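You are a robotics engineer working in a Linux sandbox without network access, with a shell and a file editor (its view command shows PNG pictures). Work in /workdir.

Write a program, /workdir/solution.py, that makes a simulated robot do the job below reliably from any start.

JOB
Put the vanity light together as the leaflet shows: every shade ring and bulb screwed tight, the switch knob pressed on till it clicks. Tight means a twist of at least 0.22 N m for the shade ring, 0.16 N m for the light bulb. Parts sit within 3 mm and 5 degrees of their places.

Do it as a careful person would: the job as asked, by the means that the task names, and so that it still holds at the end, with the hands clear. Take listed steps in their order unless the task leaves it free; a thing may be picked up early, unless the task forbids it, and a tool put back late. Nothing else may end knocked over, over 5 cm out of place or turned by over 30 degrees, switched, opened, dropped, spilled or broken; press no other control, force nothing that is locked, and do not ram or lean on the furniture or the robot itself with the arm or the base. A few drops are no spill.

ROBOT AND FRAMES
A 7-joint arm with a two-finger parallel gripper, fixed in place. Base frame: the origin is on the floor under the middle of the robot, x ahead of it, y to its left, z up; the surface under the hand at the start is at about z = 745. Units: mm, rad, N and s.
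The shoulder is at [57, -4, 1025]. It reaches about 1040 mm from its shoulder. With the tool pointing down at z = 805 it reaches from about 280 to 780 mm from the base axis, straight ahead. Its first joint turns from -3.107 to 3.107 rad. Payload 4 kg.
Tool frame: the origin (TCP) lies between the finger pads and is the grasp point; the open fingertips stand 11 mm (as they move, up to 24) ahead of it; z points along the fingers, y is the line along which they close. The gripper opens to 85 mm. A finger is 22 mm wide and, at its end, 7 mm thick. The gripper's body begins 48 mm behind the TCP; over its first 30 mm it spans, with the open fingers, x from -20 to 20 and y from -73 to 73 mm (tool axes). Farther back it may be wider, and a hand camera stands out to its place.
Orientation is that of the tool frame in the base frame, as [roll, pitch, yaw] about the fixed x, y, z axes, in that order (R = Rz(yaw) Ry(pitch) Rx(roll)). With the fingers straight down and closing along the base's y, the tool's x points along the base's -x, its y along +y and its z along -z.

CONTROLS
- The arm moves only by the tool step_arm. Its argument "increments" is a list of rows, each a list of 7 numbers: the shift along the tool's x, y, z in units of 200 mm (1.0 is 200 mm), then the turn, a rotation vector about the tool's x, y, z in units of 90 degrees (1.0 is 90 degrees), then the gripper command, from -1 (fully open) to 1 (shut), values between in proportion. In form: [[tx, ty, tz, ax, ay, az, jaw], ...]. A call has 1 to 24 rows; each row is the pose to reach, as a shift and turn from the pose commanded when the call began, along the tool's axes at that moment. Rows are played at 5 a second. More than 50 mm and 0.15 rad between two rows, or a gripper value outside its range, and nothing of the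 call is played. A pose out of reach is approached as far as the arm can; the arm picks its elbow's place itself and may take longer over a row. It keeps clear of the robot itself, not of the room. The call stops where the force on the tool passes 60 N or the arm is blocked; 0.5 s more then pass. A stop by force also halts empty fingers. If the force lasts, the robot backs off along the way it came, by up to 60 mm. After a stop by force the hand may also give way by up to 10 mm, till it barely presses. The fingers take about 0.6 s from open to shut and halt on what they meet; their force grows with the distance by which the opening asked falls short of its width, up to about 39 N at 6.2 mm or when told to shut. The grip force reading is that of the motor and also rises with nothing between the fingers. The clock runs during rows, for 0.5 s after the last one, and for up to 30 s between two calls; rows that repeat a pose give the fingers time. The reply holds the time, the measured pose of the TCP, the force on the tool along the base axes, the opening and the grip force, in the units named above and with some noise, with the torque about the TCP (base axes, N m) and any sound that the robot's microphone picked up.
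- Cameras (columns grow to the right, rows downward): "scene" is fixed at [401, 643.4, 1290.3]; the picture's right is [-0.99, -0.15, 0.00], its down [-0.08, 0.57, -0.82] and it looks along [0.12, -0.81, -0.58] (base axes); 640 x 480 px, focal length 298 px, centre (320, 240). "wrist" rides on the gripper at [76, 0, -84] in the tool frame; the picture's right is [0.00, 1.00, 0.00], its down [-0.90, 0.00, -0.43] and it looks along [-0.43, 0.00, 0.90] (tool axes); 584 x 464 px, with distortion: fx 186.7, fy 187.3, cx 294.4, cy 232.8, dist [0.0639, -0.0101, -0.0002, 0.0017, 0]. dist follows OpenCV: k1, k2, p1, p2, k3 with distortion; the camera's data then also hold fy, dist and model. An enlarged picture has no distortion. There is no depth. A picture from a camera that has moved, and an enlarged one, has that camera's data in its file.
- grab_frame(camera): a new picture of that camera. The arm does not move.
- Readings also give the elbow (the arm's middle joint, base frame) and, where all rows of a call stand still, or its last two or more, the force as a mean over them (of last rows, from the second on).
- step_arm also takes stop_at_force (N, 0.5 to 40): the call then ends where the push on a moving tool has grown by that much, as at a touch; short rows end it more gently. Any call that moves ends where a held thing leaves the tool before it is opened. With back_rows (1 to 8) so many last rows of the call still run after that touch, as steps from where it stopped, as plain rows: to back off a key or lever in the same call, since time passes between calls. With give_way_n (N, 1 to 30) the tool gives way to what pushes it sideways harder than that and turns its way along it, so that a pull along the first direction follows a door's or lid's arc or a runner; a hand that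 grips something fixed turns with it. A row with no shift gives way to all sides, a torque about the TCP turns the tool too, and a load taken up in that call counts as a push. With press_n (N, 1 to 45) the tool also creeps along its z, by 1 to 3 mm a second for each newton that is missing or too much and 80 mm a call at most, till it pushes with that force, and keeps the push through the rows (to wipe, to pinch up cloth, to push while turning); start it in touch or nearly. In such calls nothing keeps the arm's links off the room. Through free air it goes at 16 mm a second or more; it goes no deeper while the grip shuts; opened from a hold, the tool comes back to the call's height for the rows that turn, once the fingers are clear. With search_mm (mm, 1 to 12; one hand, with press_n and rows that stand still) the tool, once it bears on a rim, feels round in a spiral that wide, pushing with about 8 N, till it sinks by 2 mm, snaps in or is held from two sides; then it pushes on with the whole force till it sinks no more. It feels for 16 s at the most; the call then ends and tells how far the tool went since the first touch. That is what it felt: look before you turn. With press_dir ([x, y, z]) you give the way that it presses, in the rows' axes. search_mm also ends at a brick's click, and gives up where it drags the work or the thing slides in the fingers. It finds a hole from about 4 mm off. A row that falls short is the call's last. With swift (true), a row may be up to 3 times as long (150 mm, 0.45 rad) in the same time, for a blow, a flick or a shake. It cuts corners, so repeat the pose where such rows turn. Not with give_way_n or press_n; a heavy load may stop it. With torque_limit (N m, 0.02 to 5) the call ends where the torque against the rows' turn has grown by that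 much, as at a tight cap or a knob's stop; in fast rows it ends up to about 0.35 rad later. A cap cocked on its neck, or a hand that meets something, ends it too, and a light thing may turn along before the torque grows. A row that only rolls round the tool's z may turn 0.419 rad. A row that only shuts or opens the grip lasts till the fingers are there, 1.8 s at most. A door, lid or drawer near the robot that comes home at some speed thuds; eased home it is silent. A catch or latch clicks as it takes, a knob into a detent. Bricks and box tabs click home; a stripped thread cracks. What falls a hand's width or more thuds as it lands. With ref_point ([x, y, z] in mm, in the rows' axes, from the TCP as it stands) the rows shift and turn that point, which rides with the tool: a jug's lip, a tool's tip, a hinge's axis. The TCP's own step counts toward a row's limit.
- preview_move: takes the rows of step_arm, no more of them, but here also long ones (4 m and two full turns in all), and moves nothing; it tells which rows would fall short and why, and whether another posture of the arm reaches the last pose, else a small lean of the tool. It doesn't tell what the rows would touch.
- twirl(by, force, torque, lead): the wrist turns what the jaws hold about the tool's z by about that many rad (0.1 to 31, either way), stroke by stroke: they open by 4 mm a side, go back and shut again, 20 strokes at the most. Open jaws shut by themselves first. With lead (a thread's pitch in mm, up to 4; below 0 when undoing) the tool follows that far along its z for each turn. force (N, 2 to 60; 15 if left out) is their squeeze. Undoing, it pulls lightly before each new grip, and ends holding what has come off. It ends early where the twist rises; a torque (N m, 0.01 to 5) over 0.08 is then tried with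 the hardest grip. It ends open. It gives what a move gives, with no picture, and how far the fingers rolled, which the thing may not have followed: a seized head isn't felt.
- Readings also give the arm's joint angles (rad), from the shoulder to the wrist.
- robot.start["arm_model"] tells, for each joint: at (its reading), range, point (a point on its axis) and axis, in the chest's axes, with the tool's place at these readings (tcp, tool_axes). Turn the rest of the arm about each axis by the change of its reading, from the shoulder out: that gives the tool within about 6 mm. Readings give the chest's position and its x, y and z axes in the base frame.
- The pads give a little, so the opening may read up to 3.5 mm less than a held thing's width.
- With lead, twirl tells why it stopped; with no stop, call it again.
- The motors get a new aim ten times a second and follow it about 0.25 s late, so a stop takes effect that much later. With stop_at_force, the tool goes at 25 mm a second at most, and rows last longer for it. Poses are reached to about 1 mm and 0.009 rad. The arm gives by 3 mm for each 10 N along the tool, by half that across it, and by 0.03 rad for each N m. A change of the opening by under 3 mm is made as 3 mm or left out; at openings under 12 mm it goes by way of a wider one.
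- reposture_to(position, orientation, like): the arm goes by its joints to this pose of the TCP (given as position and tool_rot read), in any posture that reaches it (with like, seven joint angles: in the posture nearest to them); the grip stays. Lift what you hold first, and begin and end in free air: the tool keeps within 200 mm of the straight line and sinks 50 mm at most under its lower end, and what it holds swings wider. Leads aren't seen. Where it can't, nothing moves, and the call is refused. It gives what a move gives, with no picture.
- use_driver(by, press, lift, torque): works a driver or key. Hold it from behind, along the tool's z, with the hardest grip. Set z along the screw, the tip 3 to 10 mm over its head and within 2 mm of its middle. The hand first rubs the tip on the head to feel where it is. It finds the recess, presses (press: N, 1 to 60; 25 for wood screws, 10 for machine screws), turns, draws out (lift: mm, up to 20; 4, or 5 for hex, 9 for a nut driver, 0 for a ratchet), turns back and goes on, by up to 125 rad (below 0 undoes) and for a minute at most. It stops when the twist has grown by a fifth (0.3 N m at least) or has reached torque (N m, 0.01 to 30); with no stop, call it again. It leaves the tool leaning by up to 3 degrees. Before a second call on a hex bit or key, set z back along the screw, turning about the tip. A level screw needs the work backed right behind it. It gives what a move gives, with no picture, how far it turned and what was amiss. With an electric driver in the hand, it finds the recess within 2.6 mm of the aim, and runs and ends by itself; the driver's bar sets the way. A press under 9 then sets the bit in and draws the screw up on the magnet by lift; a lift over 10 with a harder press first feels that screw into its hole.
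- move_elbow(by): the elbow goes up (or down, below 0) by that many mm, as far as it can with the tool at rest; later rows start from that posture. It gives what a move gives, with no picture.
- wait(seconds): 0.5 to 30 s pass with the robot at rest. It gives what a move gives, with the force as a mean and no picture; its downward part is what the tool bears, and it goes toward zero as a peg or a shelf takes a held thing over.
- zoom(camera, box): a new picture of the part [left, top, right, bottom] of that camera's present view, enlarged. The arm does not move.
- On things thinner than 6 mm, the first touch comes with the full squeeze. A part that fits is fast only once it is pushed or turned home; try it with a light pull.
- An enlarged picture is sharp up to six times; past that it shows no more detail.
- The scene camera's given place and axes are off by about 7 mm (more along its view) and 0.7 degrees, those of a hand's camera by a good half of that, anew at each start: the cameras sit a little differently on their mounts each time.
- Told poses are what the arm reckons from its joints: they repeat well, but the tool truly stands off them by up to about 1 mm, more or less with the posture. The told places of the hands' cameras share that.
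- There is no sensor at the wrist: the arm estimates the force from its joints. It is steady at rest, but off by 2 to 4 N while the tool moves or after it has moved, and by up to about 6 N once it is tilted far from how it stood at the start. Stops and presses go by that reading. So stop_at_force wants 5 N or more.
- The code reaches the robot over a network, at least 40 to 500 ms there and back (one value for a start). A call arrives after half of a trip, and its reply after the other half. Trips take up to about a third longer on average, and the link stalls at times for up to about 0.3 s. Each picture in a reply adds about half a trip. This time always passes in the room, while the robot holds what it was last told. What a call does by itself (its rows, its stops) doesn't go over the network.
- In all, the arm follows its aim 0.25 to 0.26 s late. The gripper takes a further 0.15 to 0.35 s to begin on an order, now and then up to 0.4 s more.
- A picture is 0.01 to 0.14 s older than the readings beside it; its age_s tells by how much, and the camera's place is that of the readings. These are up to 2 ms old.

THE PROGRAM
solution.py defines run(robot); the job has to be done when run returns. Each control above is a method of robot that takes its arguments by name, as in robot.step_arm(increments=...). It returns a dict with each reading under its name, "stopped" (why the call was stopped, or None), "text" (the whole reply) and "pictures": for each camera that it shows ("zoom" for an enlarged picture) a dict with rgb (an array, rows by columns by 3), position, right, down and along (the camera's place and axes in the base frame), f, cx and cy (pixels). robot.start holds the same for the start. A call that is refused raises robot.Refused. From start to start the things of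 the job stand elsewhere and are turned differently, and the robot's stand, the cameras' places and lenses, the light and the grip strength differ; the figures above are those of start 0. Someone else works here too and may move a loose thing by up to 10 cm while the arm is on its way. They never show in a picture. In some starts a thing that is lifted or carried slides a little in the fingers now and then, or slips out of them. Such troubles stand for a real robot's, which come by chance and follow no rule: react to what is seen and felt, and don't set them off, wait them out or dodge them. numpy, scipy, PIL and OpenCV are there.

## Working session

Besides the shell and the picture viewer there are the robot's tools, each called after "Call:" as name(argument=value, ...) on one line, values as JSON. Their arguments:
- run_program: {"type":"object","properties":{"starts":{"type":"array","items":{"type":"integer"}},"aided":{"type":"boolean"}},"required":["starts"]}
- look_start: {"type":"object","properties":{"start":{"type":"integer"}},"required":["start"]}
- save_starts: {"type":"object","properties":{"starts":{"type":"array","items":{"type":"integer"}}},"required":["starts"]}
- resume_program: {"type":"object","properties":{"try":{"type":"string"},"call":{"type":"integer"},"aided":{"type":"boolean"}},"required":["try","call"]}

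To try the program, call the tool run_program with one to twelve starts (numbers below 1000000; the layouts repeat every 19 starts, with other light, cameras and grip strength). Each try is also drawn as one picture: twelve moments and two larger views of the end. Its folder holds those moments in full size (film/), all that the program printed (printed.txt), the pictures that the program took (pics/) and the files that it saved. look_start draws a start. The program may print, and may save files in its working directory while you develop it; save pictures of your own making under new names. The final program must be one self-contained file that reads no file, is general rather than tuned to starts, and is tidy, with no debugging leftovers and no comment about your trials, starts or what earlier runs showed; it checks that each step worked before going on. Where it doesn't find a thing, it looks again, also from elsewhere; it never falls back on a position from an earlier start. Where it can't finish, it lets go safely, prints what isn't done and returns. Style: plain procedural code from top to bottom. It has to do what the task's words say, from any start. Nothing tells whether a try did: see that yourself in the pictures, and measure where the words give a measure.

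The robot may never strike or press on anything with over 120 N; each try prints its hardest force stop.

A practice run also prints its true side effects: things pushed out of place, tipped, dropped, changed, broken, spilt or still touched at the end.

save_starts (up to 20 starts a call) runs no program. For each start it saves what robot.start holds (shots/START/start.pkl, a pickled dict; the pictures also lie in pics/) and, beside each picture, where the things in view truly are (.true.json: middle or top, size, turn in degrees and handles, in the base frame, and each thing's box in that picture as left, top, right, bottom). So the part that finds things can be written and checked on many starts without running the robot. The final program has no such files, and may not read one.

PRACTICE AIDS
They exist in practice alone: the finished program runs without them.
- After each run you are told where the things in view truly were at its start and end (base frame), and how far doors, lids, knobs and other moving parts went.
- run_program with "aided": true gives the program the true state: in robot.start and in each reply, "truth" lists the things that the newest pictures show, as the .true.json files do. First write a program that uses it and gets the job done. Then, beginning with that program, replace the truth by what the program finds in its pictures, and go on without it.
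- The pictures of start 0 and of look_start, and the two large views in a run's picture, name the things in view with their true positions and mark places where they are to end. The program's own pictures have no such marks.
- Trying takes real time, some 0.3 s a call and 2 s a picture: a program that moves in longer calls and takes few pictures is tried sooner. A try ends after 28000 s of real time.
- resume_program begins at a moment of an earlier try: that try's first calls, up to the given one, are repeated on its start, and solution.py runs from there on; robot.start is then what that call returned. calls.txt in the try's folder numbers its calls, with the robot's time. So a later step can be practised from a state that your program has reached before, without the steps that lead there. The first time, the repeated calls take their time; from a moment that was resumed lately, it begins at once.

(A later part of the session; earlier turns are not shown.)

```bash
cd /workdir; cat dev/p4.py dev/plan.py dev/sim.py dev/dbg.py
```

```text
# ---------------------------------------------------------------- planning

HARD = 6.0


def obstacles(without=(), extra=()):
    things = [(thing.kind, thing.pose) for thing in job.parts + [job.holder]
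              if not thing.lost and not any(thing is other for other in [job.held, *without])]
    things += [('bar', job.bar), ('leaflet', job.leaflet), *extra]
    return np.vstack([placed(pose, surface(kind)) for kind, pose in things if pose is not None])


def box_clearance(pose, boxes, points):
    """The least distance, up to 30, from these boxes to the points and to the table."""
    over_table = placed(pose, corners(boxes))[..., 2].min() - job.table
    local = (points - pose[:3, 3]) @ pose[:3, :3]
    local = local[((local > boxes[:, 0].min(axis=0) - 30) & (local < boxes[:, 1].max(axis=0) + 30)).all(axis=1), None]
    outside = np.maximum(np.maximum(boxes[:, 0] - local, local - boxes[:, 1]), 0)
    return min(over_table, np.sqrt((outside ** 2).sum(axis=2).min(initial=900.0)))


def clearance(tool, points, gap, load=None):
    """Room left round the hand, and round its load: (kind, pose in the tool frame)."""
    room = box_clearance(tool, hand_boxes(round(gap)), points)
    return room if load is None else min(room, box_clearance(tool @ load[1], part_boxes(load[0]), points))


def routes(start, end, points, gap, load=None, roll=None):
    """Ways from start to end that keep clear of everything, the more direct and lower ones first."""
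    def clear(poses, room):
        return all(clearance(pose, points, gap, load) >= room for pose in poses)

    leaving, arriving = (min(clearance(pose, points, gap, load), 8) for pose in (start, end))
    if arriving < 1:
        return
    near = distance(start, end) < 130 and angle_between(start, end) < 0.6
    if near and clear(in_steps([start, end], 10), max(min(leaving, arriving) - 2, 0.5)):
        yield [end]
    first, last = polar(start), polar(end)
    first[5] += 0 if roll is None else wrapped(first[5] - roll) + roll - first[5]
    turns = [0, -2 * pi * np.sign(last[5] - first[5])] if abs(last[5] - first[5]) > 2.5 else [0]
    lowest = max(min(first[2], last[2]), job.table + 130 * (load is None))
    for extra, inward, upright in product(turns, (0, 120), (False, True)):
        for height in np.arange(lowest, job.table + 440, 20):
            mixes = np.linspace(first, last + [0, 0, 0, 0, 0, extra], 7)
            mixes[:, 2] = np.maximum(mixes[:, 2], height)
            mixes[1:-1, 1] -= inward
            mixes[2:-2, 3:5] *= not upright
            level = [within_reach(from_polar(*mix)) for mix in mixes]
            if clear(level, 18) and clear(in_steps(level, 25, 0.2), 18):
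                if (clear(in_steps([start, level[0]], 10), leaving - 3)
                        and clear(in_steps([level[-1], end], 10), max(arriving - 3, 0.5))):
                    yield level + [end]
                break


def load_in_hand():
    return None if job.held is None else (job.held.kind, job.hold)


def way_to(pose, onward=()):
    """A clear way to the pose that the arm can follow, and go on from through further poses; or None."""
    ways = routes(job.tool, pose, obstacles(), job.gap, load_in_hand(), job.joints[6])
    return next((way for way in ways if can_follow([*way, *onward])), None)


def travel(pose, onward=()):
    way = way_to(pose, onward)
    if way is None:
        raise RuntimeError('no clear way for the arm')
    follow(way)


def strain(pose):
    """How awkward a pose is for the arm (inf: out of reach, or outside the area known to be free)."""
    span = norm(wrist(pose))
    outside = job.area[:, :2] @ (wrist(pose) + job.shoulder)[:2] + job.area[:, 2]
    if not 258 < span < 730 or pose[2, 2] > -0.1 or outside.max() > 130:
        return np.inf
    swivel, flex, roll = joint_angles(pose)[4:]
    if abs(flex) > 1.95 or abs(roll) > 2.85:
        return np.inf
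    return ((max(span - 700, 295 - span, 0) / 35) ** 2 + (roll / 2.7) ** 4 + (swivel / 2.0) ** 4 + 0.5 * (flex < 0)
            + 0.5 * (abs(flex) < 0.25) * abs(swivel) + (tilt(pose) / 0.8) ** 2 + max(outside.max(), 0) / 100)


def best_poses(poses, rise, points, gap, count, biases=0):
    """The easiest of these poses for the open hand to come to and go from, each with its cost."""
    boxes = hand_boxes(round(gap)).copy()
    boxes[:, 0, 2] -= 50
    extremes = corners(hand_boxes(round(gap))).reshape(-1, 3)
    costs = biases + np.array([strain(pose) if (extremes @ pose[2, :3]).min() + pose[2, 3] > job.table + 3 else np.inf
                               for pose in poses])
    found = []
    for index in np.argsort(costs)[:np.isfinite(costs).sum()]:
        pose = poses[index]
        if len(found) >= count and costs[index] > sorted(f[0] for f in found)[count - 1]:
            break
        if all(250 < norm(wrist(other)) < 733 for other in (pose @ shift(z=-30), shift(z=rise) @ pose)):
            room = box_clearance(pose, boxes, points)
            if room > 2:
                found.append((costs[index] + (max(8 - room, 0) / 4) ** 2, pose))
    return sorted(found, key=lambda f: f[0])[:count]


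@lru_cache(maxsize=None)
def holds(kind):
    """The ways to hold a part: (cost, the tool's pose in the part's frame)."""
    if kind == 'shade':
        wall = shift(0, 65.5, 60) @ turn(x=radians(-20))
        return [(abs(lean) + 0.02 * abs(along), wall @ shift(along, 0, -18) @ turn(y=lean) @ DOWN @ turn(z=flip) @ shift(z=-10))
                for lean in radians([0, 15, -15, 30, -30, 42, -42, 52, -52, 60, -60])
                for along in {0, -6 * round(lean)} for flip in (0, pi)]
    if kind == 'bulb':
        # Leaning below 0, the globe hides the bulb's base from the camera.
        return [(2.0 * (lean < 0) + 2 * abs(skew) + 1.2 * (depth > 6), turn(y=lean) @ turn(x=skew) @ DOWN @ shift(z=-depth))
                for lean in radians([0, *range(9, 85, 10), *range(-29, -85, -10)])
                for skew in radians([0, 16, -16]) for depth in (6, 14.5)]
    height, depth = {'knob': (7, 11), 'ring': (7, 12.5)}[kind]
    leans = radians([0, 5, -5, 12, -12, 20, -20, 30, -30, 45, -45, 60, -60])
    return ([(1.5 * abs(lean), shift(z=height) @ turn(y=lean) @ DOWN @ shift(z=-depth)) for lean in leans]
            + [(2.5, shift(z=2) @ turn(y=lean) @ DOWN @ shift(aside, 0, -18.5)) for lean in radians([45, -45]) for aside in (-5, 5)])


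def spun(kind, pose, hold):
    """The tool's poses for one hold on a part, for all turns of the part that look alike."""
    count = 6 if kind == 'shade' else 24
    ends = [pose, pose @ turn(x=pi)] if kind == 'ring' else [pose]
    return [end @ turn(z=2 * pi * k / count) @ hold for end in ends for k in range(count)]


def transfers(part, goal, rise, now=None, then=None):
    """(cost, hold, tool pose to take the part, tool pose to put it at the goal), cheapest first."""
    now = obstacles() if now is None else now
    then = obstacles([part]) if then is None else then
    opening, options = PARTS[part.kind].opening, []
    for cost, hold in holds(part.kind):
        cost += sum(1.5 for tried in part.tried if angle_between(hold, tried) < 0.3)
        picks = best_poses(spun(part.kind, part.pose, hold), 25, now, opening, 2)
        places = best_poses(spun(part.kind, goal, hold), rise, then, opening, 3) if picks else []
        options += [(cost + a + b + 0.1 * abs(polar(pick)[5] - polar(place)[5]), hold, pick, place)
                    for (a, pick), (b, place) in product(picks, places)]
    return sorted(options, key=lambda option: option[0])


def backed_off(pick):
    return within_reach(pick @ shift(z=-85))


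def choose_transfer(part, goal, rise):
    """The cheapest transfer whose whole way the arm can follow: (way there, hold, pick, place), or None."""
    approaches = {}
    for _, hold, pick, place in transfers(part, goal, rise)[:60]:
        load, lifted = (part.kind, inv(pick) @ part.pose), shift(z=25) @ pick
        if id(pick) not in approaches:
            approaches[id(pick)] = way_to(backed_off(pick), [pick, lifted])
        there = approaches[id(pick)]
        if there is not None:
            for carry in routes(lifted, shift(z=rise) @ place, obstacles([part]), PARTS[part.kind].width, load):
                if can_follow(there + [pick, lifted] + carry + [place]):
                    return there, hold, pick, place
    return None


def hiding_points(kind):
    """The points of a held part that block the view; a shade's glass does not."""
    return surface(kind)[surface(kind)[:, 2] < 5] if kind == 'shade' else surface(kind)


def viewpoint(near, target, radius):
    """Go to a pose close to near from which the camera sees a level circle past the fingers and their load."""
    probe = SimpleNamespace(tool=np.eye(4), f=187.0, centre=np.array([294.0, 233.0]), clear=np.zeros((464, 584), np.uint8))
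    probe.clear[50:330, 70:-70] = 1
    hide_hand(probe, job.gap, load_in_hand())
    rim, points = placed(target, circle(radius, 0, 6)[:, :3]), obstacles()
    offsets = [offset + [0, 0, z] for offset in grid(90, 90, 15) for z in (0, 15, 30, 60, 90)]
    tries = 0
    for offset in sorted(offsets, key=lambda offset: norm(offset * [1, 1, 1.5])):
        pose = shift(*offset) @ near
        if (in_view(probe, project(probe, placed(inv(pose), rim))).all() and 262 < norm(wrist(pose)) < 728
                and clearance(pose, points, job.gap, load_in_hand()) > 12):
            way, tries = way_to(pose), tries + 1
            if way is not None:
                return follow(way)
            if tries == 8:
                break
    raise RuntimeError('found no place to look from')
import pickle,time,sys
exec(''.join(open(f'/workdir/dev/p{i}.py').read() for i in range(6)))
np.set_printoptions(precision=2,suppress=True,linewidth=170,legacy='1.25')
LAY=pickle.load(open('/workdir/data/layouts.pkl','rb'))
def log(*a,**k): pass
def setup(n):
    L=LAY[n]
    vars(job).update(bar=L['bar'],holder=new_thing('holder'),leaflet=L['leaflet'],table=745.,held=None,shoulder=np.array([60,0,1025.]),mount=frame(CAMERA_PLACE,CAMERA_AXES),
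        parts=[new_thing(k) for k,p in L['parts']],gap=85.,opening=85.)
    for t,p in zip(job.parts+[job.holder],[p for k,p in L['parts']]+[L['holder']]): t.pose,t.lost=p,False
    job.parts.sort(key=lambda p:list(PARTS).index(p.kind))
    points = obstacles(); feet = points[points[:, 2] < job.table + 25, :2]
    job.table_top = ConvexHull(feet).equations
    job.area = ConvexHull(np.vstack([feet, job.shoulder[:2] + grid(250, 250, 250)[:, :2]])).equations
def plot(extra=(),s=0.5):
    im=np.full((int(1500*s),int(1100*s),3),255,np.uint8)
    def px(p): return (int(p[0]*s),int((900-p[1])*s))
    for p in obstacles(): cv2.circle(im,px(p),0,(0,0,0),-1)
    for p in extra: cv2.circle(im,px(p),1,(255,0,0),-1)
    cv2.circle(im,px((60,0)),20,(0,0,255),1)
    return im
# planning-only rehearsal: kinematic stand-in for the robot, perfect vision
exec(open('/workdir/dev/plan.py').read())
MSG=[]
def log(*a,**k):
    if a[0] in('move aside',): MSG.append(f'aside:{a[1]}')
    if a[0]=='bring' and a[1]!='shade': MSG.append(f'{a[1][0]}{min(c[0] for c in a[2])}')
    if a[0]=='plan' and a[1]=='bulb': MSG.append(f'(h{a[7][1]:.0f},{a[7][0]:.0f},{a[8]:.0f})')
def can_follow(poses):
    prev=job.joints[6]
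    for p in in_steps([job.tool]+list(poses),40,.2):
        q=joint_angles(p)
        if not 250<norm(wrist(p))<736 or abs(q[5])>2.1: return False
    return True
MINROOM=[99]
def play(poses,**k):
    job.tool=poses[-1]; job.joints=joint_angles(job.tool); job.gap=job.opening if job.opening else job.gap
    return dict(stopped=None)
def set_fingers(o):
    job.opening=o; job.gap=o if o else {36:23.6,20:2.9,58:47,56:46.4}.get(round(job.gap),0)
def picture_of(*a): return None
def confirm(*a): return True
def check_surroundings(p): pass
def track_bar(p): return True
def measure_hold(): pass
def measure_place(*a): pass
def reposture(p): MSG.append('REPOST'); play([p])
_let=let_go
def let_go():
    p=job.held; _let(); p.pose=at_rest(p.kind,p.pose) if p.socket is None else place_pose(p.kind,p.socket,PARTS[p.kind].set_at)
def finish(part):
    home = place_pose(part.kind, part.socket, PARTS[part.kind].home); twist = np.clip(polar(job.tool)[5], -1.5, 1.5)
    viewpoint(pointing_down(placed(home, [0, 0, surface(part.kind)[:, 2].max() + 45]), twist), home, 50 if part.kind == 'shade' else 28)
    if part.kind in('ring','bulb'):
        g=part.pose[:3,3]+[0,0,PARTS[part.kind].turn_at]; set_fingers(62); travel(pointing_down(g+[0,0,50],twist))
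        if tilt(pointing_down(g))>.01: MSG.append(f'lean{np.degrees(tilt(pointing_down(g))):.1f}')
    part.pose=home; part.done=True
def rehearse(n,mod=None):
    MSG.clear(); setup(n); job.robot=SimpleNamespace(Refused=KeyError,start=None); job.oriented=True; job.room_made=False; job.troubles=0
    if mod: mod()
    play([from_polar(0,450,1050)]); t0=time.time()
    try:
        for k in range(45):
            if all(p.done for p in job.parts): break
            next_step()
        else: MSG.append('ENDLESS')
    except RuntimeError as e:
        import traceback; MSG.append('FAIL '+str(e)+' '+'/'.join(f.name for f in traceback.extract_tb(sys.exc_info()[2])))
    print(n,f'{time.time()-t0:.0f}s',' '.join(MSG),flush=True)
if __name__=='__main__':
    for n in sys.argv[1:]: rehearse(int(n))


import pickle, time, traceback, sys
np.set_printoptions(precision=2, suppress=True, linewidth=200, legacy='1.25')
_L = SimpleNamespace(n=0, t=0, calls=0, f=None, g=None, t0=time.time(), truth=[])
_N = {'knob': 'switch knob', 'shade': 'glass shade', 'ring': 'shade ring', 'bulb': 'light bulb', 'globe': 'light bulb'}
def _true(kind, pose):
    c = placed(pose, {'shade': [0, 0, 30], 'bulb': [0, 0, -18], 'globe': [0, 0, -18]}.get(kind, [0, 0, 0]))
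    ts = [t for t in _L.truth if t['name'] == _N.get(kind)]
    if not ts: return ''
    t = min(ts, key=lambda t: norm(t['centre'] - c))
    return f' | true-est {np.round(t["centre"] - c, 1)} tilt {t["tilt"]} est {np.degrees(tilt(pose)):.0f}'
def log(*a, dbg=None, at=None):
    s = f'[{_L.calls} {_L.t:.0f}s] ' + ' '.join(str(np.round(x, 2) if isinstance(x, float) else x) for x in a)
    if at is not None: s += _true(*at)
    if dbg is not None:
        pic, kind, pose = dbg
        s += _true(kind, pose)
        im = (pic.smooth ** 2 * 255).astype(np.uint8); im[pic.clear == 0] //= 2
        e = outline(kind, pose, camera(pic)[:3, 3], 2.)
        for u in project(pic, placed(pose, e[:, :3])): cv2.circle(im, tuple(int(round(v)) for v in np.clip(u, -999, 999)), 1, (255, 0, 0), -1)
        cv2.imwrite(f'd{_L.calls:03d}_{a[0]}_{kind}.jpg', im[..., ::-1])
    _L.f.write(s + '\n'); _L.f.flush()
class _R:
    def __init__(s, r): s.r = r; s.start = r.start; s.Refused = r.Refused
    def __getattr__(s, n):
        def f(**k):
            r = getattr(s.r, n)(**k); _L.calls += 1; _L.t = r.get('time_s', _L.t)
            if r.get('truth'): _L.truth = r['truth']
            if n == 'zoom':
                z = dict(r['pictures']['zoom']); z['rgb'] = cv2.imencode('.png', z['rgb'])[1]
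                pickle.dump(dict(shot=z, truth=r.get('truth'), job={a: b for a, b in vars(job).items() if a != 'robot'}, stack=[f.name for f in traceback.extract_stack()]), open(f'z{_L.calls:03d}.pkl', 'wb'))
            fr = sys._getframe(1); st = []
            while fr and len(st) < 4: st.append(fr.f_code.co_name); fr = fr.f_back
            if n != 'preview_move':
                _L.g.write(f'{_L.calls} {_L.t:.1f} {n} {"<".join(st)} {({a: b for a, b in k.items() if a != "increments"})} rows {len(k.get("increments", []))} p {r.get("position")} F {r.get("force")} T {r.get("torque")} gap {r.get("finger_gap")} ff {r.get("finger_force")} q {r.get("joint angles")} {r.get("stopped")} {r.get("heard")}\n')
                if n == 'zoom' and r.get('truth'): _L.g.write('    ' + '; '.join(f'{t["name"].split()[-1]} {[int(v) for v in t["centre"]]} {t["yaw"]:.0f} {t["tilt"]}' for t in r['truth'] if t['name'] in list(_N.values()) + ['lamp bar', 'bulb holder', 'leaflet']) + '\n')
                _L.g.flush()
            if n != 'twirl' and (r.get('stopped') or r.get('heard')): log('  >>', n, str(r.get('stopped'))[:70], r.get('heard'), r.get('position'), r.get('force'), r.get('finger_gap'))
            if n == 'twirl' and r.get('heard'): log('  >> heard', r['heard'])
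            if 'would fall short' in r: log('  preview:', r['would fall short'][:150])
            return r
        return f
def print(*a):
    import builtins; log('PRINT', *a); builtins.print(*a)
    if 'rouble' in a[0] or 'Stopped' in a[0]: log(' / '.join(f'{f.name}:{f.lineno}' for f in traceback.extract_tb(sys.exc_info()[2])), 'q', job.joints)
_run = run
def run(robot):
    _L.f = open('log.txt', 'w'); _L.g = open('trace.txt', 'w')
    try: _run(_R(robot))
    finally: log('end; real', round(time.time() - _L.t0), 'cpu', round(time.process_time()))
```

```bash
cd /workdir; cat dev/p5.py
```

```text
# ---------------------------------------------------------------- looking round

def loose_parts(kind=None):
    return [part for part in job.parts
            if part.socket is None and not part.lost and part is not job.held and kind in (None, part.kind)]


def go_clear():
    """Raise the hand well over everything, drawn in toward the robot."""
    azimuth, radius, height, _, _, twist = polar(job.tool)
    high = from_polar(azimuth, np.clip(radius, 380, 500), max(height, job.table + 300), twist=np.clip(twist, -2, 2))
    way = way_to(high)
    if way is None:
        follow([within_reach(shift(z=max(job.table + 300 - height, 0)) @ job.tool)])
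        reposture(high)
    else:
        follow(way)


def survey():
    """Pictures of the whole table from high up; each survey takes them from other places than the last."""
    sideways, height = ((0, 385), (16, 340), (-16, 400))[job.surveys % 3]
    job.surveys += 1
    azimuths = radians(np.arange(-50, 83, 33) + sideways)
    if abs(polar(job.tool)[0] - azimuths[-1]) < abs(polar(job.tool)[0] - azimuths[0]):
        azimuths = azimuths[::-1]
    stations = [from_polar(azimuth, radius, job.table + height, 0, -lean)
                for azimuth in azimuths for radius, lean in ((380, 0.0), (480, 0.65))]
    job.opening = OPEN
    reposture(stations[0])
    pictures = []
    for station in stations:
        follow([station])
        pictures.append(take_picture([146, 20, 438, 252]))
    return pictures


def overlook(place, points):
    """Take the hand high over a place, untwisted and with the elbow up, and picture these points."""
    azimuth, radius = polar(frame(place[:3, 3], DOWN[:3, :3]))[:2]
    stand_off = np.clip(radius - 60, 380, 600)
    pose = from_polar(azimuth, stand_off, job.table + 270, 0, -np.clip((radius - stand_off - 30) / 330, 0, 0.8))
    job.opening = OPEN
    way = way_to(pose)
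    if way is None:
        go_clear()
        reposture(shift(z=60) @ pose)
    follow(way or [pose])
    if abs(job.joints[2]) > 0.35:
        note(job.robot.move_elbow(by=200))
        follow([pose])
    return picture_of(points, 45)


def look_round(thing):
    """A picture from above of the table round a thing."""
    return overlook(thing.pose, circle(130, job.table + 20, 50)[:, :3] + thing.pose[:3, 3] * [1, 1, 0])


def sight_socket(index, picture):
    """The socket's mouth in a close picture, or None."""
    for pose in scan('mouth', [socket_pose(index)], grid(10, 10, 1.5), [picture], 1.5):
        pose, score = fit('mouth', pose, [picture], UPRIGHT)
        if score > 0.5:
            return pose
    return None


def sight_stem(picture, expected):
    found = scan('stem', [expected], grid(6, 6, 1), [picture], 1.0, 3, 2)
    return max((fit('stem', pose, [picture], (2, 2, 0.5, 0.001, 0.001, 0.001), reaches=(1.5, 0.8)) for pose in found),
               key=lambda f: f[1], default=(expected, 0.0))


def study_bar(sightings):
    """Look closely at the sockets, to place bar and camera exactly and to tell the end with the stem."""
    nearest = min(range(3), key=lambda index: norm(socket_pose(index)[:2, 3] - job.shoulder[:2]))
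    stations = [(index, 0.45, 0.0) for index in (0, 2)] + [(nearest, 0.0, twist) for twist in (-2.1, 0.0, 2.1)]
    ends, close = {}, []
    for index, lean, twist in stations:
        socket = socket_pose(index)
        azimuth, radius, height = polar(socket @ DOWN)[:3]
        travel(within_reach(from_polar(azimuth, radius, height, 0, -lean, twist) @ shift(-20, 0, -110)))
        picture = picture_of(placed(socket, surface('mouth')), 15)
        pose = sight_socket(index, picture)
        if pose is not None:
            close.append(sighting(index, picture, pose))
        if lean:
            ends[index] = picture_of(placed(job.bar @ shift((index - 1) * STEM_ALONG, 0, STEM_TOP), surface('stem')), 20)
    if len(close) < 5:
        raise RuntimeError('the sockets cannot be made out')
    calibrate(sightings + close)
    scores = {index: sight_stem(picture, job.bar @ shift((index - 1) * STEM_ALONG, 0, STEM_TOP))[1]
              for index, picture in ends.items()}
    log('stem', scores, job.table, job.mount[:3, 3])
    if max(scores.values()) < 0.35:
        raise RuntimeError('the switch stem cannot be made out')
    if scores[0] > scores[2]:
        job.bar = job.bar @ turn(z=pi)


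def take_stock(pictures):
    """Bring the places of the leaflet, the holder and the loose parts up to date."""
    leaflet = find_leaflet(pictures)
    job.leaflet = job.leaflet if leaflet is None else leaflet
    for thing in [job.holder] + loose_parts():
        thing.lost = thing.lost or not confirm(thing, pictures)
    for kind in ('holder', 'shade', 'ring', 'bulb', 'knob'):
        lost = sorted((thing for thing in job.parts + [job.holder] if thing.lost and thing.kind == kind),
                      key=lambda thing: not thing.fell)
        for thing, pose in zip(lost, search(lost[0], pictures, job.bar, (650, 400), len(lost)) if lost else []):
            thing.pose, thing.lost = pose, False
    points = obstacles()
    feet = points[points[:, 2] < job.table + 25, :2]
    job.table_top = ConvexHull(feet).equations
    job.area = ConvexHull(np.vstack([feet, job.shoulder[:2] + grid(250, 250, 250)[:, :2]])).equations
    log('stock', [(thing.kind, None if thing.lost else thing.pose[:2, 3].round()) for thing in job.parts + [job.holder]])


def get_bearings():
    """Find the bar, learn where the camera sits, and find the other things."""
    pictures = survey()
    job.mount, job.table = frame(CAMERA_PLACE, CAMERA_AXES), TABLE_GUESS
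    bar, sightings = find_bar(pictures)
    if bar is None:
        raise RuntimeError('the lamp bar cannot be found')
    job.bar = bar
    calibrate(sightings)
    job.leaflet = find_leaflet(pictures)
    if job.leaflet is None and job.surveys < 3:
        raise RuntimeError('the leaflet cannot be found')
    study_bar(sightings)
    take_stock(pictures)
    job.oriented = True


def look_again():
    """Look over the whole table anew."""
    go_clear()
    pictures = survey()
    if not track_bar(pictures):
        bar = find_bar(pictures)[0]
        if bar is None:
            raise RuntimeError('the lamp bar cannot be found')
        move_bar(bar if angle_between(bar, job.bar) < pi / 2 else bar @ turn(z=pi))
        track_bar(pictures)
    take_stock(pictures)


def check_surroundings(picture):
    """Keep track of the loose things under the camera: someone may have moved one."""
    for thing in [job.holder] * (not job.holder.lost) + loose_parts():
        in_sight = in_view(picture, project(picture, placed(thing.pose, surface(thing.kind)))).mean() > 0.95
        if in_sight and apart(thing.pose, camera(picture)) < 200 and not confirm(thing, [picture]):
            relocate(thing, [picture], 120)


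def check_bar():
    """See from above that the bar is where it was."""
    picture = overlook(job.bar, placed(job.bar, rectangle(SOCKET_SPACING + 20, 40, SOCKET_TOP)))
    if not track_bar([picture]):
        look_again()


def check_part(part):
    """See from above that a loose part is where it was, or where it has got to."""
    picture = look_round(part)
    check_surroundings(picture)
    if not confirm(part, [picture]) and not relocate(part, [picture], 130):
        part.lost = True
        raise RuntimeError(f'a {part.kind} is not where it was')


# ---------------------------------------------------------------- handling the parts

def pick_up(part, goal, rise):
    """Take a part in a way that suits its goal. Gives the tool's pose planned for the goal, or None if there is no way."""
    about = PARTS[part.kind]
    for _ in range(4):
        set_fingers(about.opening)
        plan = choose_transfer(part, goal, rise)
        if plan is None:
            return None
        way, hold, planned, place = plan
        log('plan', part.kind, 'pick', polar(planned), 'place', polar(place), 'hold', np.degrees(rotation_vector(hold @ DOWN)).round(), norm(hold[:3, 3]))
        follow(way)
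        before = part.pose
        if not confirm(part, [picture_of(placed(part.pose, surface(part.kind)), 22)]):
            part.tried.append(hold)
            check_part(part)
            continue
        pick = min(spun(part.kind, part.pose, hold), key=lambda pose: angle_between(pose, planned))
        if distance(before, part.pose) < 3 and angle_between(pick, planned) < 0.1:
            break
    else:
        raise RuntimeError(f'the {part.kind} does not stay put')
    part.tried.append(hold)
    follow([pick @ shift(z=-60)], stride=10)
    if feel_way(pick @ shift(z=-30)) > 5 or feel_way(pick) > 2.5:
        raise RuntimeError(f'the fingers met something on their way to the {part.kind}')
    job.hold, job.taken_at = inv(job.tool) @ part.pose, job.tool
    set_fingers(0.0)
    if abs(job.gap - about.width) > min(2.3, 0.5 * about.width):
        raise RuntimeError(f'the fingers did not close on the {part.kind} (gap {job.gap})')
    job.held = part
    follow([shift(z=25) @ job.tool], stride=8)
    return place


def measure_hold():
    """See how the part now lies in the fingers. It slides downward more readily than any other way."""
    kind = job.held.kind
    picture = picture_of(placed(job.tool @ job.hold, surface(kind)), 10)
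    expected, pivot, axes = picture.tool @ job.hold, picture.tool @ shift(z=10), picture.tool[:3, :3]
    poses = [pivot @ turn(y=angle) @ inv(pivot) @ expected for angle in radians(np.arange(-20, 21, 4))]
    offsets = grid(12, 14, 2)[:, [0, 2, 1]] @ axes.T
    seeds = [shift(z=-slide) @ expected for slide in (0, 3, 6)] + scan(kind, poses, offsets, [picture], 2.0, 3, 3)
    fits = [fit(kind, pose, [picture], HOLD_SLACK[kind], axes) for pose in seeds]
    pose, score = max(fits, key=lambda f: f[1] - 0.012 * apart(f[0], expected) - 0.6 * angle_between(f[0], expected))
    log('hold', kind, [round(f[1], 2) for f in fits], (pose - expected)[:3, 3] @ axes, np.degrees(rotation_vector(pose @ inv(expected))) @ axes, dbg=(picture, kind, pose))
    if score < 0.3:
        raise RuntimeError(f'the {kind} cannot be made out in the fingers')
    job.hold = inv(picture.tool) @ pose


def measure_place(kind, index):
    """Look at the socket or stem that comes next, and correct the bar's pose by it."""
    expected = stem_pose() if kind == 'knob' else socket_pose(index)
    picture = picture_of(placed(expected, surface('stem' if kind == 'knob' else 'mouth')), 14, load_in_hand())
    if kind == 'knob':
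        pose, score = sight_stem(picture, expected)
        pose = pose if score > 0.3 else None
    else:
        pose = sight_socket(index, picture)
    log('place', dbg=(picture, 'stem' if kind == 'knob' else 'mouth', expected)) if pose is None else None
    if pose is None:
        raise RuntimeError(f'the place for the {kind} cannot be made out')
    eye = camera(picture)[:3, 3]
    ray = pose[:3, 3] - eye
    change = eye + ray * (expected[2, 3] - eye[2]) / ray[2] - expected[:3, 3]
    log('place', kind, change, pose[2, 3] - expected[2, 3], dbg=(picture, 'stem' if kind == 'knob' else 'mouth', pose))
    move_bar(shift(*change) @ job.bar)


def placing_pose(goal, rise, planned):
    """The tool's pose that puts the held part at the goal, as like the planned one as may be."""
    poses = spun(job.held.kind, goal, inv(job.hold))
    biases = np.array([3 * angle_between(pose, planned) for pose in poses])
    best = best_poses(poses, rise, obstacles(), PARTS[job.held.kind].opening, 1, biases)
    if not best:
        raise RuntimeError(f'the {job.held.kind} cannot be placed as it is held')
    return best[0][1]


def withdraw():
    follow([job.tool @ shift(z=-30), within_reach(job.tool @ shift(z=-55))], stride=10)


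def let_go():
    part, job.held = job.held, None
    part.pose = job.tool @ job.hold
    set_fingers(PARTS[part.kind].opening)
    withdraw()


def put_on(index, place):
    """Set the held part on its socket or stem. Where it catches on the rim, lift it and try beside."""
    part, about = job.held, PARTS[job.held.kind]
    target, radius = (stem_pose(), 11) if part.kind == 'knob' else (socket_pose(index), 21)
    tries = np.vstack([np.zeros(3), circle(1.5, 0, 1)[:, :3], circle(3.0, 0, 1.5)[:, :3]])
    for count in (5, len(tries)):
        viewpoint(shift(z=about.rise + 12) @ place, target, radius)
        measure_hold()
        measure_place(part.kind, index)
        place = placing_pose(place_pose(part.kind, index, about.set_at), about.rise, place)
        travel(shift(z=about.rise) @ place)
        height = about.rise - 3
        for offset in tries[:count]:
            aim = shift(*offset) @ place
            follow([shift(z=height) @ aim], stride=10)
            feel_way(shift(z=-7) @ aim)
            height = job.tool[2, 3] - place[2, 3]
            log('put on', part.kind, job.tool[:3, 3] - place[:3, 3])
            if height < about.leeway:
                part.socket = index
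                return let_go()
            height += 5
            follow([shift(z=5) @ job.tool], stride=10)
        follow([shift(z=about.rise) @ place], stride=10)
    raise RuntimeError(f'the {part.kind} does not go on')


def lay_down(place):
    """Lower the held part till it rests, with the tool at about this pose, and let go."""
    travel(shift(z=25) @ place)
    feel_way(shift(z=-5) @ place, force=6)
    let_go()


def mounted_shades():
    return [('shade', place_pose('shade', index, PARTS['shade'].home)) for index in range(3)]


def free_places(part):
    """Poses for laying a part down on free table, the roomiest first."""
    spots = placed(job.bar, grid(600, 380, 20))
    spots = spots[(spots[:, :2] @ job.table_top[:, :2].T + job.table_top[:, 2]).max(axis=1) < -50]
    points = obstacles([part], mounted_shades())[::3, :2]
    radii = norm(spots[:, :2] - job.shoulder[:2], axis=1)
    merits = np.array([min(norm(points - place[:2], axis=1).min(), 110) for place in spots]) - 0.12 * np.abs(radii - 530)
    goals = []
    for _ in range(4):
        place = spots[merits.argmax(), :2]
        merits[norm(spots[:, :2] - place, axis=1) < 60] = -np.inf
        azimuth = np.arctan2(*(place - job.shoulder[:2])[::-1])
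        yaws = (pi + 0.7, pi - 0.7, pi + 1.4, pi - 1.4) if part.kind == 'bulb' else (0,)
        goals += [shift(*place) @ resting(part.kind, azimuth + yaw, part.kind == 'bulb') for yaw in yaws]
    return goals


def move_aside(part):
    """Lay a part where it can be taken for the lamp, even when the shades are on."""
    about = PARTS[part.kind]
    later = obstacles([part], mounted_shades() if part.kind in ('ring', 'bulb') else [])
    for goal in free_places(part):
        there = SimpleNamespace(kind=part.kind, pose=goal, tried=[])
        if transfers(there, place_pose(part.kind, 1, about.set_at), about.rise, later, later):
            log('move aside', part.kind, part.pose[:3, 3], goal[:3, 3])
            place = pick_up(part, goal, 25)
            if place is not None:
                part.tried = []
                return lay_down(place)
    raise RuntimeError(f'found no way to take the {part.kind}')


def make_room():
    """Move the rings and bulbs that the shades would box in."""
    for part in loose_parts('ring') + loose_parts('bulb'):
        later = obstacles(loose_parts('shade') + loose_parts('knob'), mounted_shades())
        lamp = obstacles(job.parts, mounted_shades())
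        about = PARTS[part.kind]
        if off_plate(placed(inv(job.bar), part.pose[:3, 3])) < 110:
            options = transfers(part, place_pose(part.kind, 1, about.set_at), about.rise, later, lamp)
            log('room', part.kind, options[0][0] if options else None)
            if not options or options[0][0] > HARD:
                check_part(part)
                move_aside(part)
    job.room_made = True


def bring(kind):
    """Take a loose part of this kind and set it on a free place of the lamp, or else somewhere handier."""
    about = PARTS[kind]
    check_bar()
    choices = []
    for part in loose_parts(kind):
        index = min(set(range(about.count)) - set(on_lamp(kind)), key=lambda index: apart(part.pose, socket_pose(index)))
        options = transfers(part, place_pose(kind, index, about.set_at), about.rise)
        choices.append((options[0][0] if options else np.inf, part, index))
    if not choices:
        return
    cost, part, index = min(choices, key=lambda choice: min(choice[0], 2 * HARD) + choice[1].turns_taken)
    log('bring', kind, [(round(c[0], 1), c[1].pose[:2, 3].round(), c[2]) for c in choices])
    part.turns_taken += 1
    check_part(part)
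    toppled = kind != 'bulb' and is_lying(part.pose)
    direct = not toppled and (cost < HARD or kind == 'shade' or part.turns_taken % 2 == 0)
    place = pick_up(part, place_pose(kind, index, about.set_at), about.rise) if direct else None
    if place is None:
        move_aside(part)
    else:
        put_on(index, place)


# ---------------------------------------------------------------- finishing each part

def inspect(part, index):
    """Look for a part on this place of the lamp. Gives its pose there, in the frame of its home, or None."""
    home = place_pose(part.kind, index, PARTS[part.kind].home)
    model = 'globe' if part.kind == 'bulb' else part.kind
    twist = np.clip(polar(job.tool)[5], -1.5, 1.5)
    near = pointing_down(placed(home, [0, 0, surface(part.kind)[:, 2].max() + 45]), twist)
    viewpoint(near, home, 50 if part.kind == 'shade' else 28)
    picture = picture_of(placed(home, surface(model)), 18)
    offsets = np.vstack([grid(4, 4, 2) + [0, 0, z] for z in range(-2, 22, 2)])
    yaws = np.arange(-6, 6) * pi / 36 if part.kind == 'shade' else [0]
    fits = [fit(model, pose, [picture], (0.7, 0.7, 4, 0.02, 0.02, 0.1))
            for pose in scan(model, [home @ turn(z=yaw) for yaw in yaws], offsets, [picture], 2.0, 3, 4)]
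    pose, score = max(fits, key=lambda f: f[1], default=(home, 0.0))
    log('inspect', part.kind, round(score, 2), (inv(home) @ pose)[:3, 3], np.degrees(rotation_vector(inv(home) @ pose)), dbg=(picture, model, pose))
    if score < SURE[part.kind] or apart(pose, home) > 4 or not right_colour(model, pose, [picture]):
        return None
    part.pose = pose
    return inv(home) @ pose


def press_home():
    """Press the knob down with the shut fingertips till it clicks."""
    top = placed(place_pose('knob', 0, PARTS['knob'].set_at), [0, 0, 11 + fingertip(0)])
    twist = polar(job.tool)[5]
    travel(pointing_down(top + [0, 0, 25], twist))
    set_fingers(0.0)
    feel_way(pointing_down(top + [0, 0, 1], twist))
    for force in (20, 32, 45):
        if not job.clicked:
            play([job.tool] * 10, press_n=force, press_dir=(-job.tool[2, :3]).tolist())
            log('press', force, job.tool[:3, 3] - top, job.clicked)
    follow([pointing_down(top + [0, 0, 30], twist)], stride=10)
    set_fingers(OPEN)
    if not job.clicked:
        raise RuntimeError('the knob did not click')


def square_up(part, error):
    """Turn a shade on its socket till its corners lie along the bar."""
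    about = PARTS['shade']
    set_fingers(about.opening)
    poses = [pose for cost, hold in holds('shade') if cost < 0.6 for pose in spun('shade', part.pose, hold)]
    for _, pick in best_poses(poses, 0, obstacles(), about.opening, 1):
        travel(backed_off(pick), [pick])
        if feel_way(pick @ shift(z=-30)) < 5 and feel_way(pick) < 2.5:
            set_fingers(0.0)
            follow([part.pose @ turn(z=-error) @ inv(part.pose) @ job.tool], stride=4)
            set_fingers(about.opening)
        withdraw()


def screw_tight(part):
    """Turn a ring or bulb down its thread till the twist is there, and try that twist once more."""
    about = PARTS[part.kind]
    grip = part.pose[:3, 3] + [0, 0, about.turn_at]
    set_fingers(about.opening + 6)
    twist = np.clip(polar(job.tool)[5], -1.5, 1.5)
    travel(pointing_down(grip + [0, 0, 50], twist))
    if feel_way(pointing_down(grip + [0, 0, 25], twist)) > 4 or feel_way(pointing_down(grip, twist)) > 2.5:
        raise RuntimeError(f'the fingers met something on their way to the {part.kind}')
    tight = False
    for _ in range(6):
        reply = note(job.robot.twirl(by=14, force=20, torque=about.torque, lead=about.pitch))
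        part.screwed += reply['fingers rolled']
        log('twirl', reply['fingers rolled'], reply['stopped'], job.tool[:3, 3] - grip, job.gap)
        tight = 'torque asked' in str(reply['stopped']) and reply['fingers rolled'] < 0.4
        if tight:
            break
    if tight and part.screwed < (THREAD_TURNS - 1) * 2 * pi:
        note(job.robot.twirl(by=-part.screwed - 2, force=20, lead=-about.pitch))
        tight, part.screwed = False, 0.0
    set_fingers(about.opening + 10)
    follow([pointing_down(job.tool[:3, 3] + [0, 0, rise], polar(job.tool)[5]) for rise in (25, 50)], stride=10)
    if not tight:
        raise RuntimeError(f'the {part.kind} does not run down its thread to a tight seat')


def finish(part):
    """Make a part that was set on the lamp fast, and see that it is home."""
    seat = inspect(part, part.socket)
    if seat is None:
        check_bar()
        seat = inspect(part, part.socket)
    if seat is None:
        part.socket, part.lost, part.fell = None, True, True
        raise RuntimeError(f'the {part.kind} did not stay on the lamp')
    if part.kind == 'knob':
        press_home()
    elif part.kind != 'shade':
        screw_tight(part)
    elif abs(heading(seat)) > radians(2.5):
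        square_up(part, heading(seat))
    else:
        part.done = seat[2, 3] < 3
    if not part.done:
        seat = inspect(part, part.socket)
        part.done = seat is not None and abs(seat[2, 3]) < 3 and (part.kind != 'shade' or abs(heading(seat)) < radians(3.5))
    if not part.done:
        raise RuntimeError(f'the {part.kind} is not home')


# ---------------------------------------------------------------- the job

def retrieve(part):
    """Find a part that fell or went astray: on a place of the lamp, near where it was, or anywhere."""
    if part.fell:
        for index in set(range(PARTS[part.kind].count)) - set(on_lamp(part.kind)):
            if apart(part.pose, place_pose(part.kind, index, 0)) < 30 and inspect(part, index) is not None:
                part.socket, part.lost = index, False
                return
        if relocate(part, [look_round(part)], 160):
            return
    look_again()


def get_hand_free():
    """After a trouble: put a held part back where it came from, or draw the empty hand out."""
    if job.held is not None:
        lay_down(job.taken_at)
    elif job.tool[2, 3] < job.table + 160:
        set_fingers(min(max(job.opening, job.gap + 10, 20), OPEN))
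        withdraw()


def next_step():
    """Take the next step toward the finished lamp, in the leaflet's order."""
    kind = next(part.kind for part in job.parts if not part.done)
    parts = [part for part in job.parts if part.kind == kind and not part.done]
    waiting, lost = [part for part in parts if part.socket is not None], [part for part in parts if part.lost]
    if not job.oriented:
        get_bearings()
    elif waiting:
        finish(waiting[0])
    elif lost:
        retrieve(lost[0])
    elif kind == 'shade' and not job.room_made:
        job.room_made = job.troubles > 2
        make_room()
    else:
        bring(kind)


def attempt(action):
    """Tell whether an action went through."""
    try:
        action()
        return True
    except (RuntimeError, job.robot.Refused) as trouble:
        print(f'Trouble: {trouble}.')
        job.troubles += 1
        return False


def let_go_here():
    """Lower a held part straight down onto whatever is there, and let go."""
    while job.held is not None and job.tool[2, 3] > job.table and feel_way(shift(z=-40) @ job.tool, force=6) < 5:
        pass
    if job.held is not None:
        let_go()


def new_thing(kind):
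    return SimpleNamespace(kind=kind, pose=None, lost=True, fell=False, socket=None, done=False,
                           tried=[], turns_taken=0, screwed=0.0)


def run(robot):
    start = robot.start
    vars(job).update(robot=robot, held=None, hold=None, opening=OPEN, clicked=False, oriented=False, room_made=False,
                     surveys=0, troubles=0, bar=None, leaflet=None, holder=new_thing('holder'), table=TABLE_GUESS,
                     parts=[new_thing(kind) for kind, about in PARTS.items() for _ in range(about.count)],
                     mount=frame(CAMERA_PLACE, CAMERA_AXES),
                     shoulder=np.add(start['chest position'], [*start['arm_model']['point'][0][:2], 0]))
    note(start)
    idle_steps = 0
    while not all(part.done for part in job.parts) and idle_steps < 12:
        done = sum(part.done for part in job.parts)
        if not attempt(next_step):
            attempt(get_hand_free) or attempt(get_hand_free) or attempt(let_go_here)
        idle_steps = idle_steps + 1 if done == sum(part.done for part in job.parts) else 0
        if job.held is not None:
            break
    if job.oriented:
        attempt(go_clear)
    undone = [part.kind for part in job.parts if not part.done]
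    print('Not done: ' + ', '.join(undone) + '.' if undone else 'The vanity light is assembled.')
```

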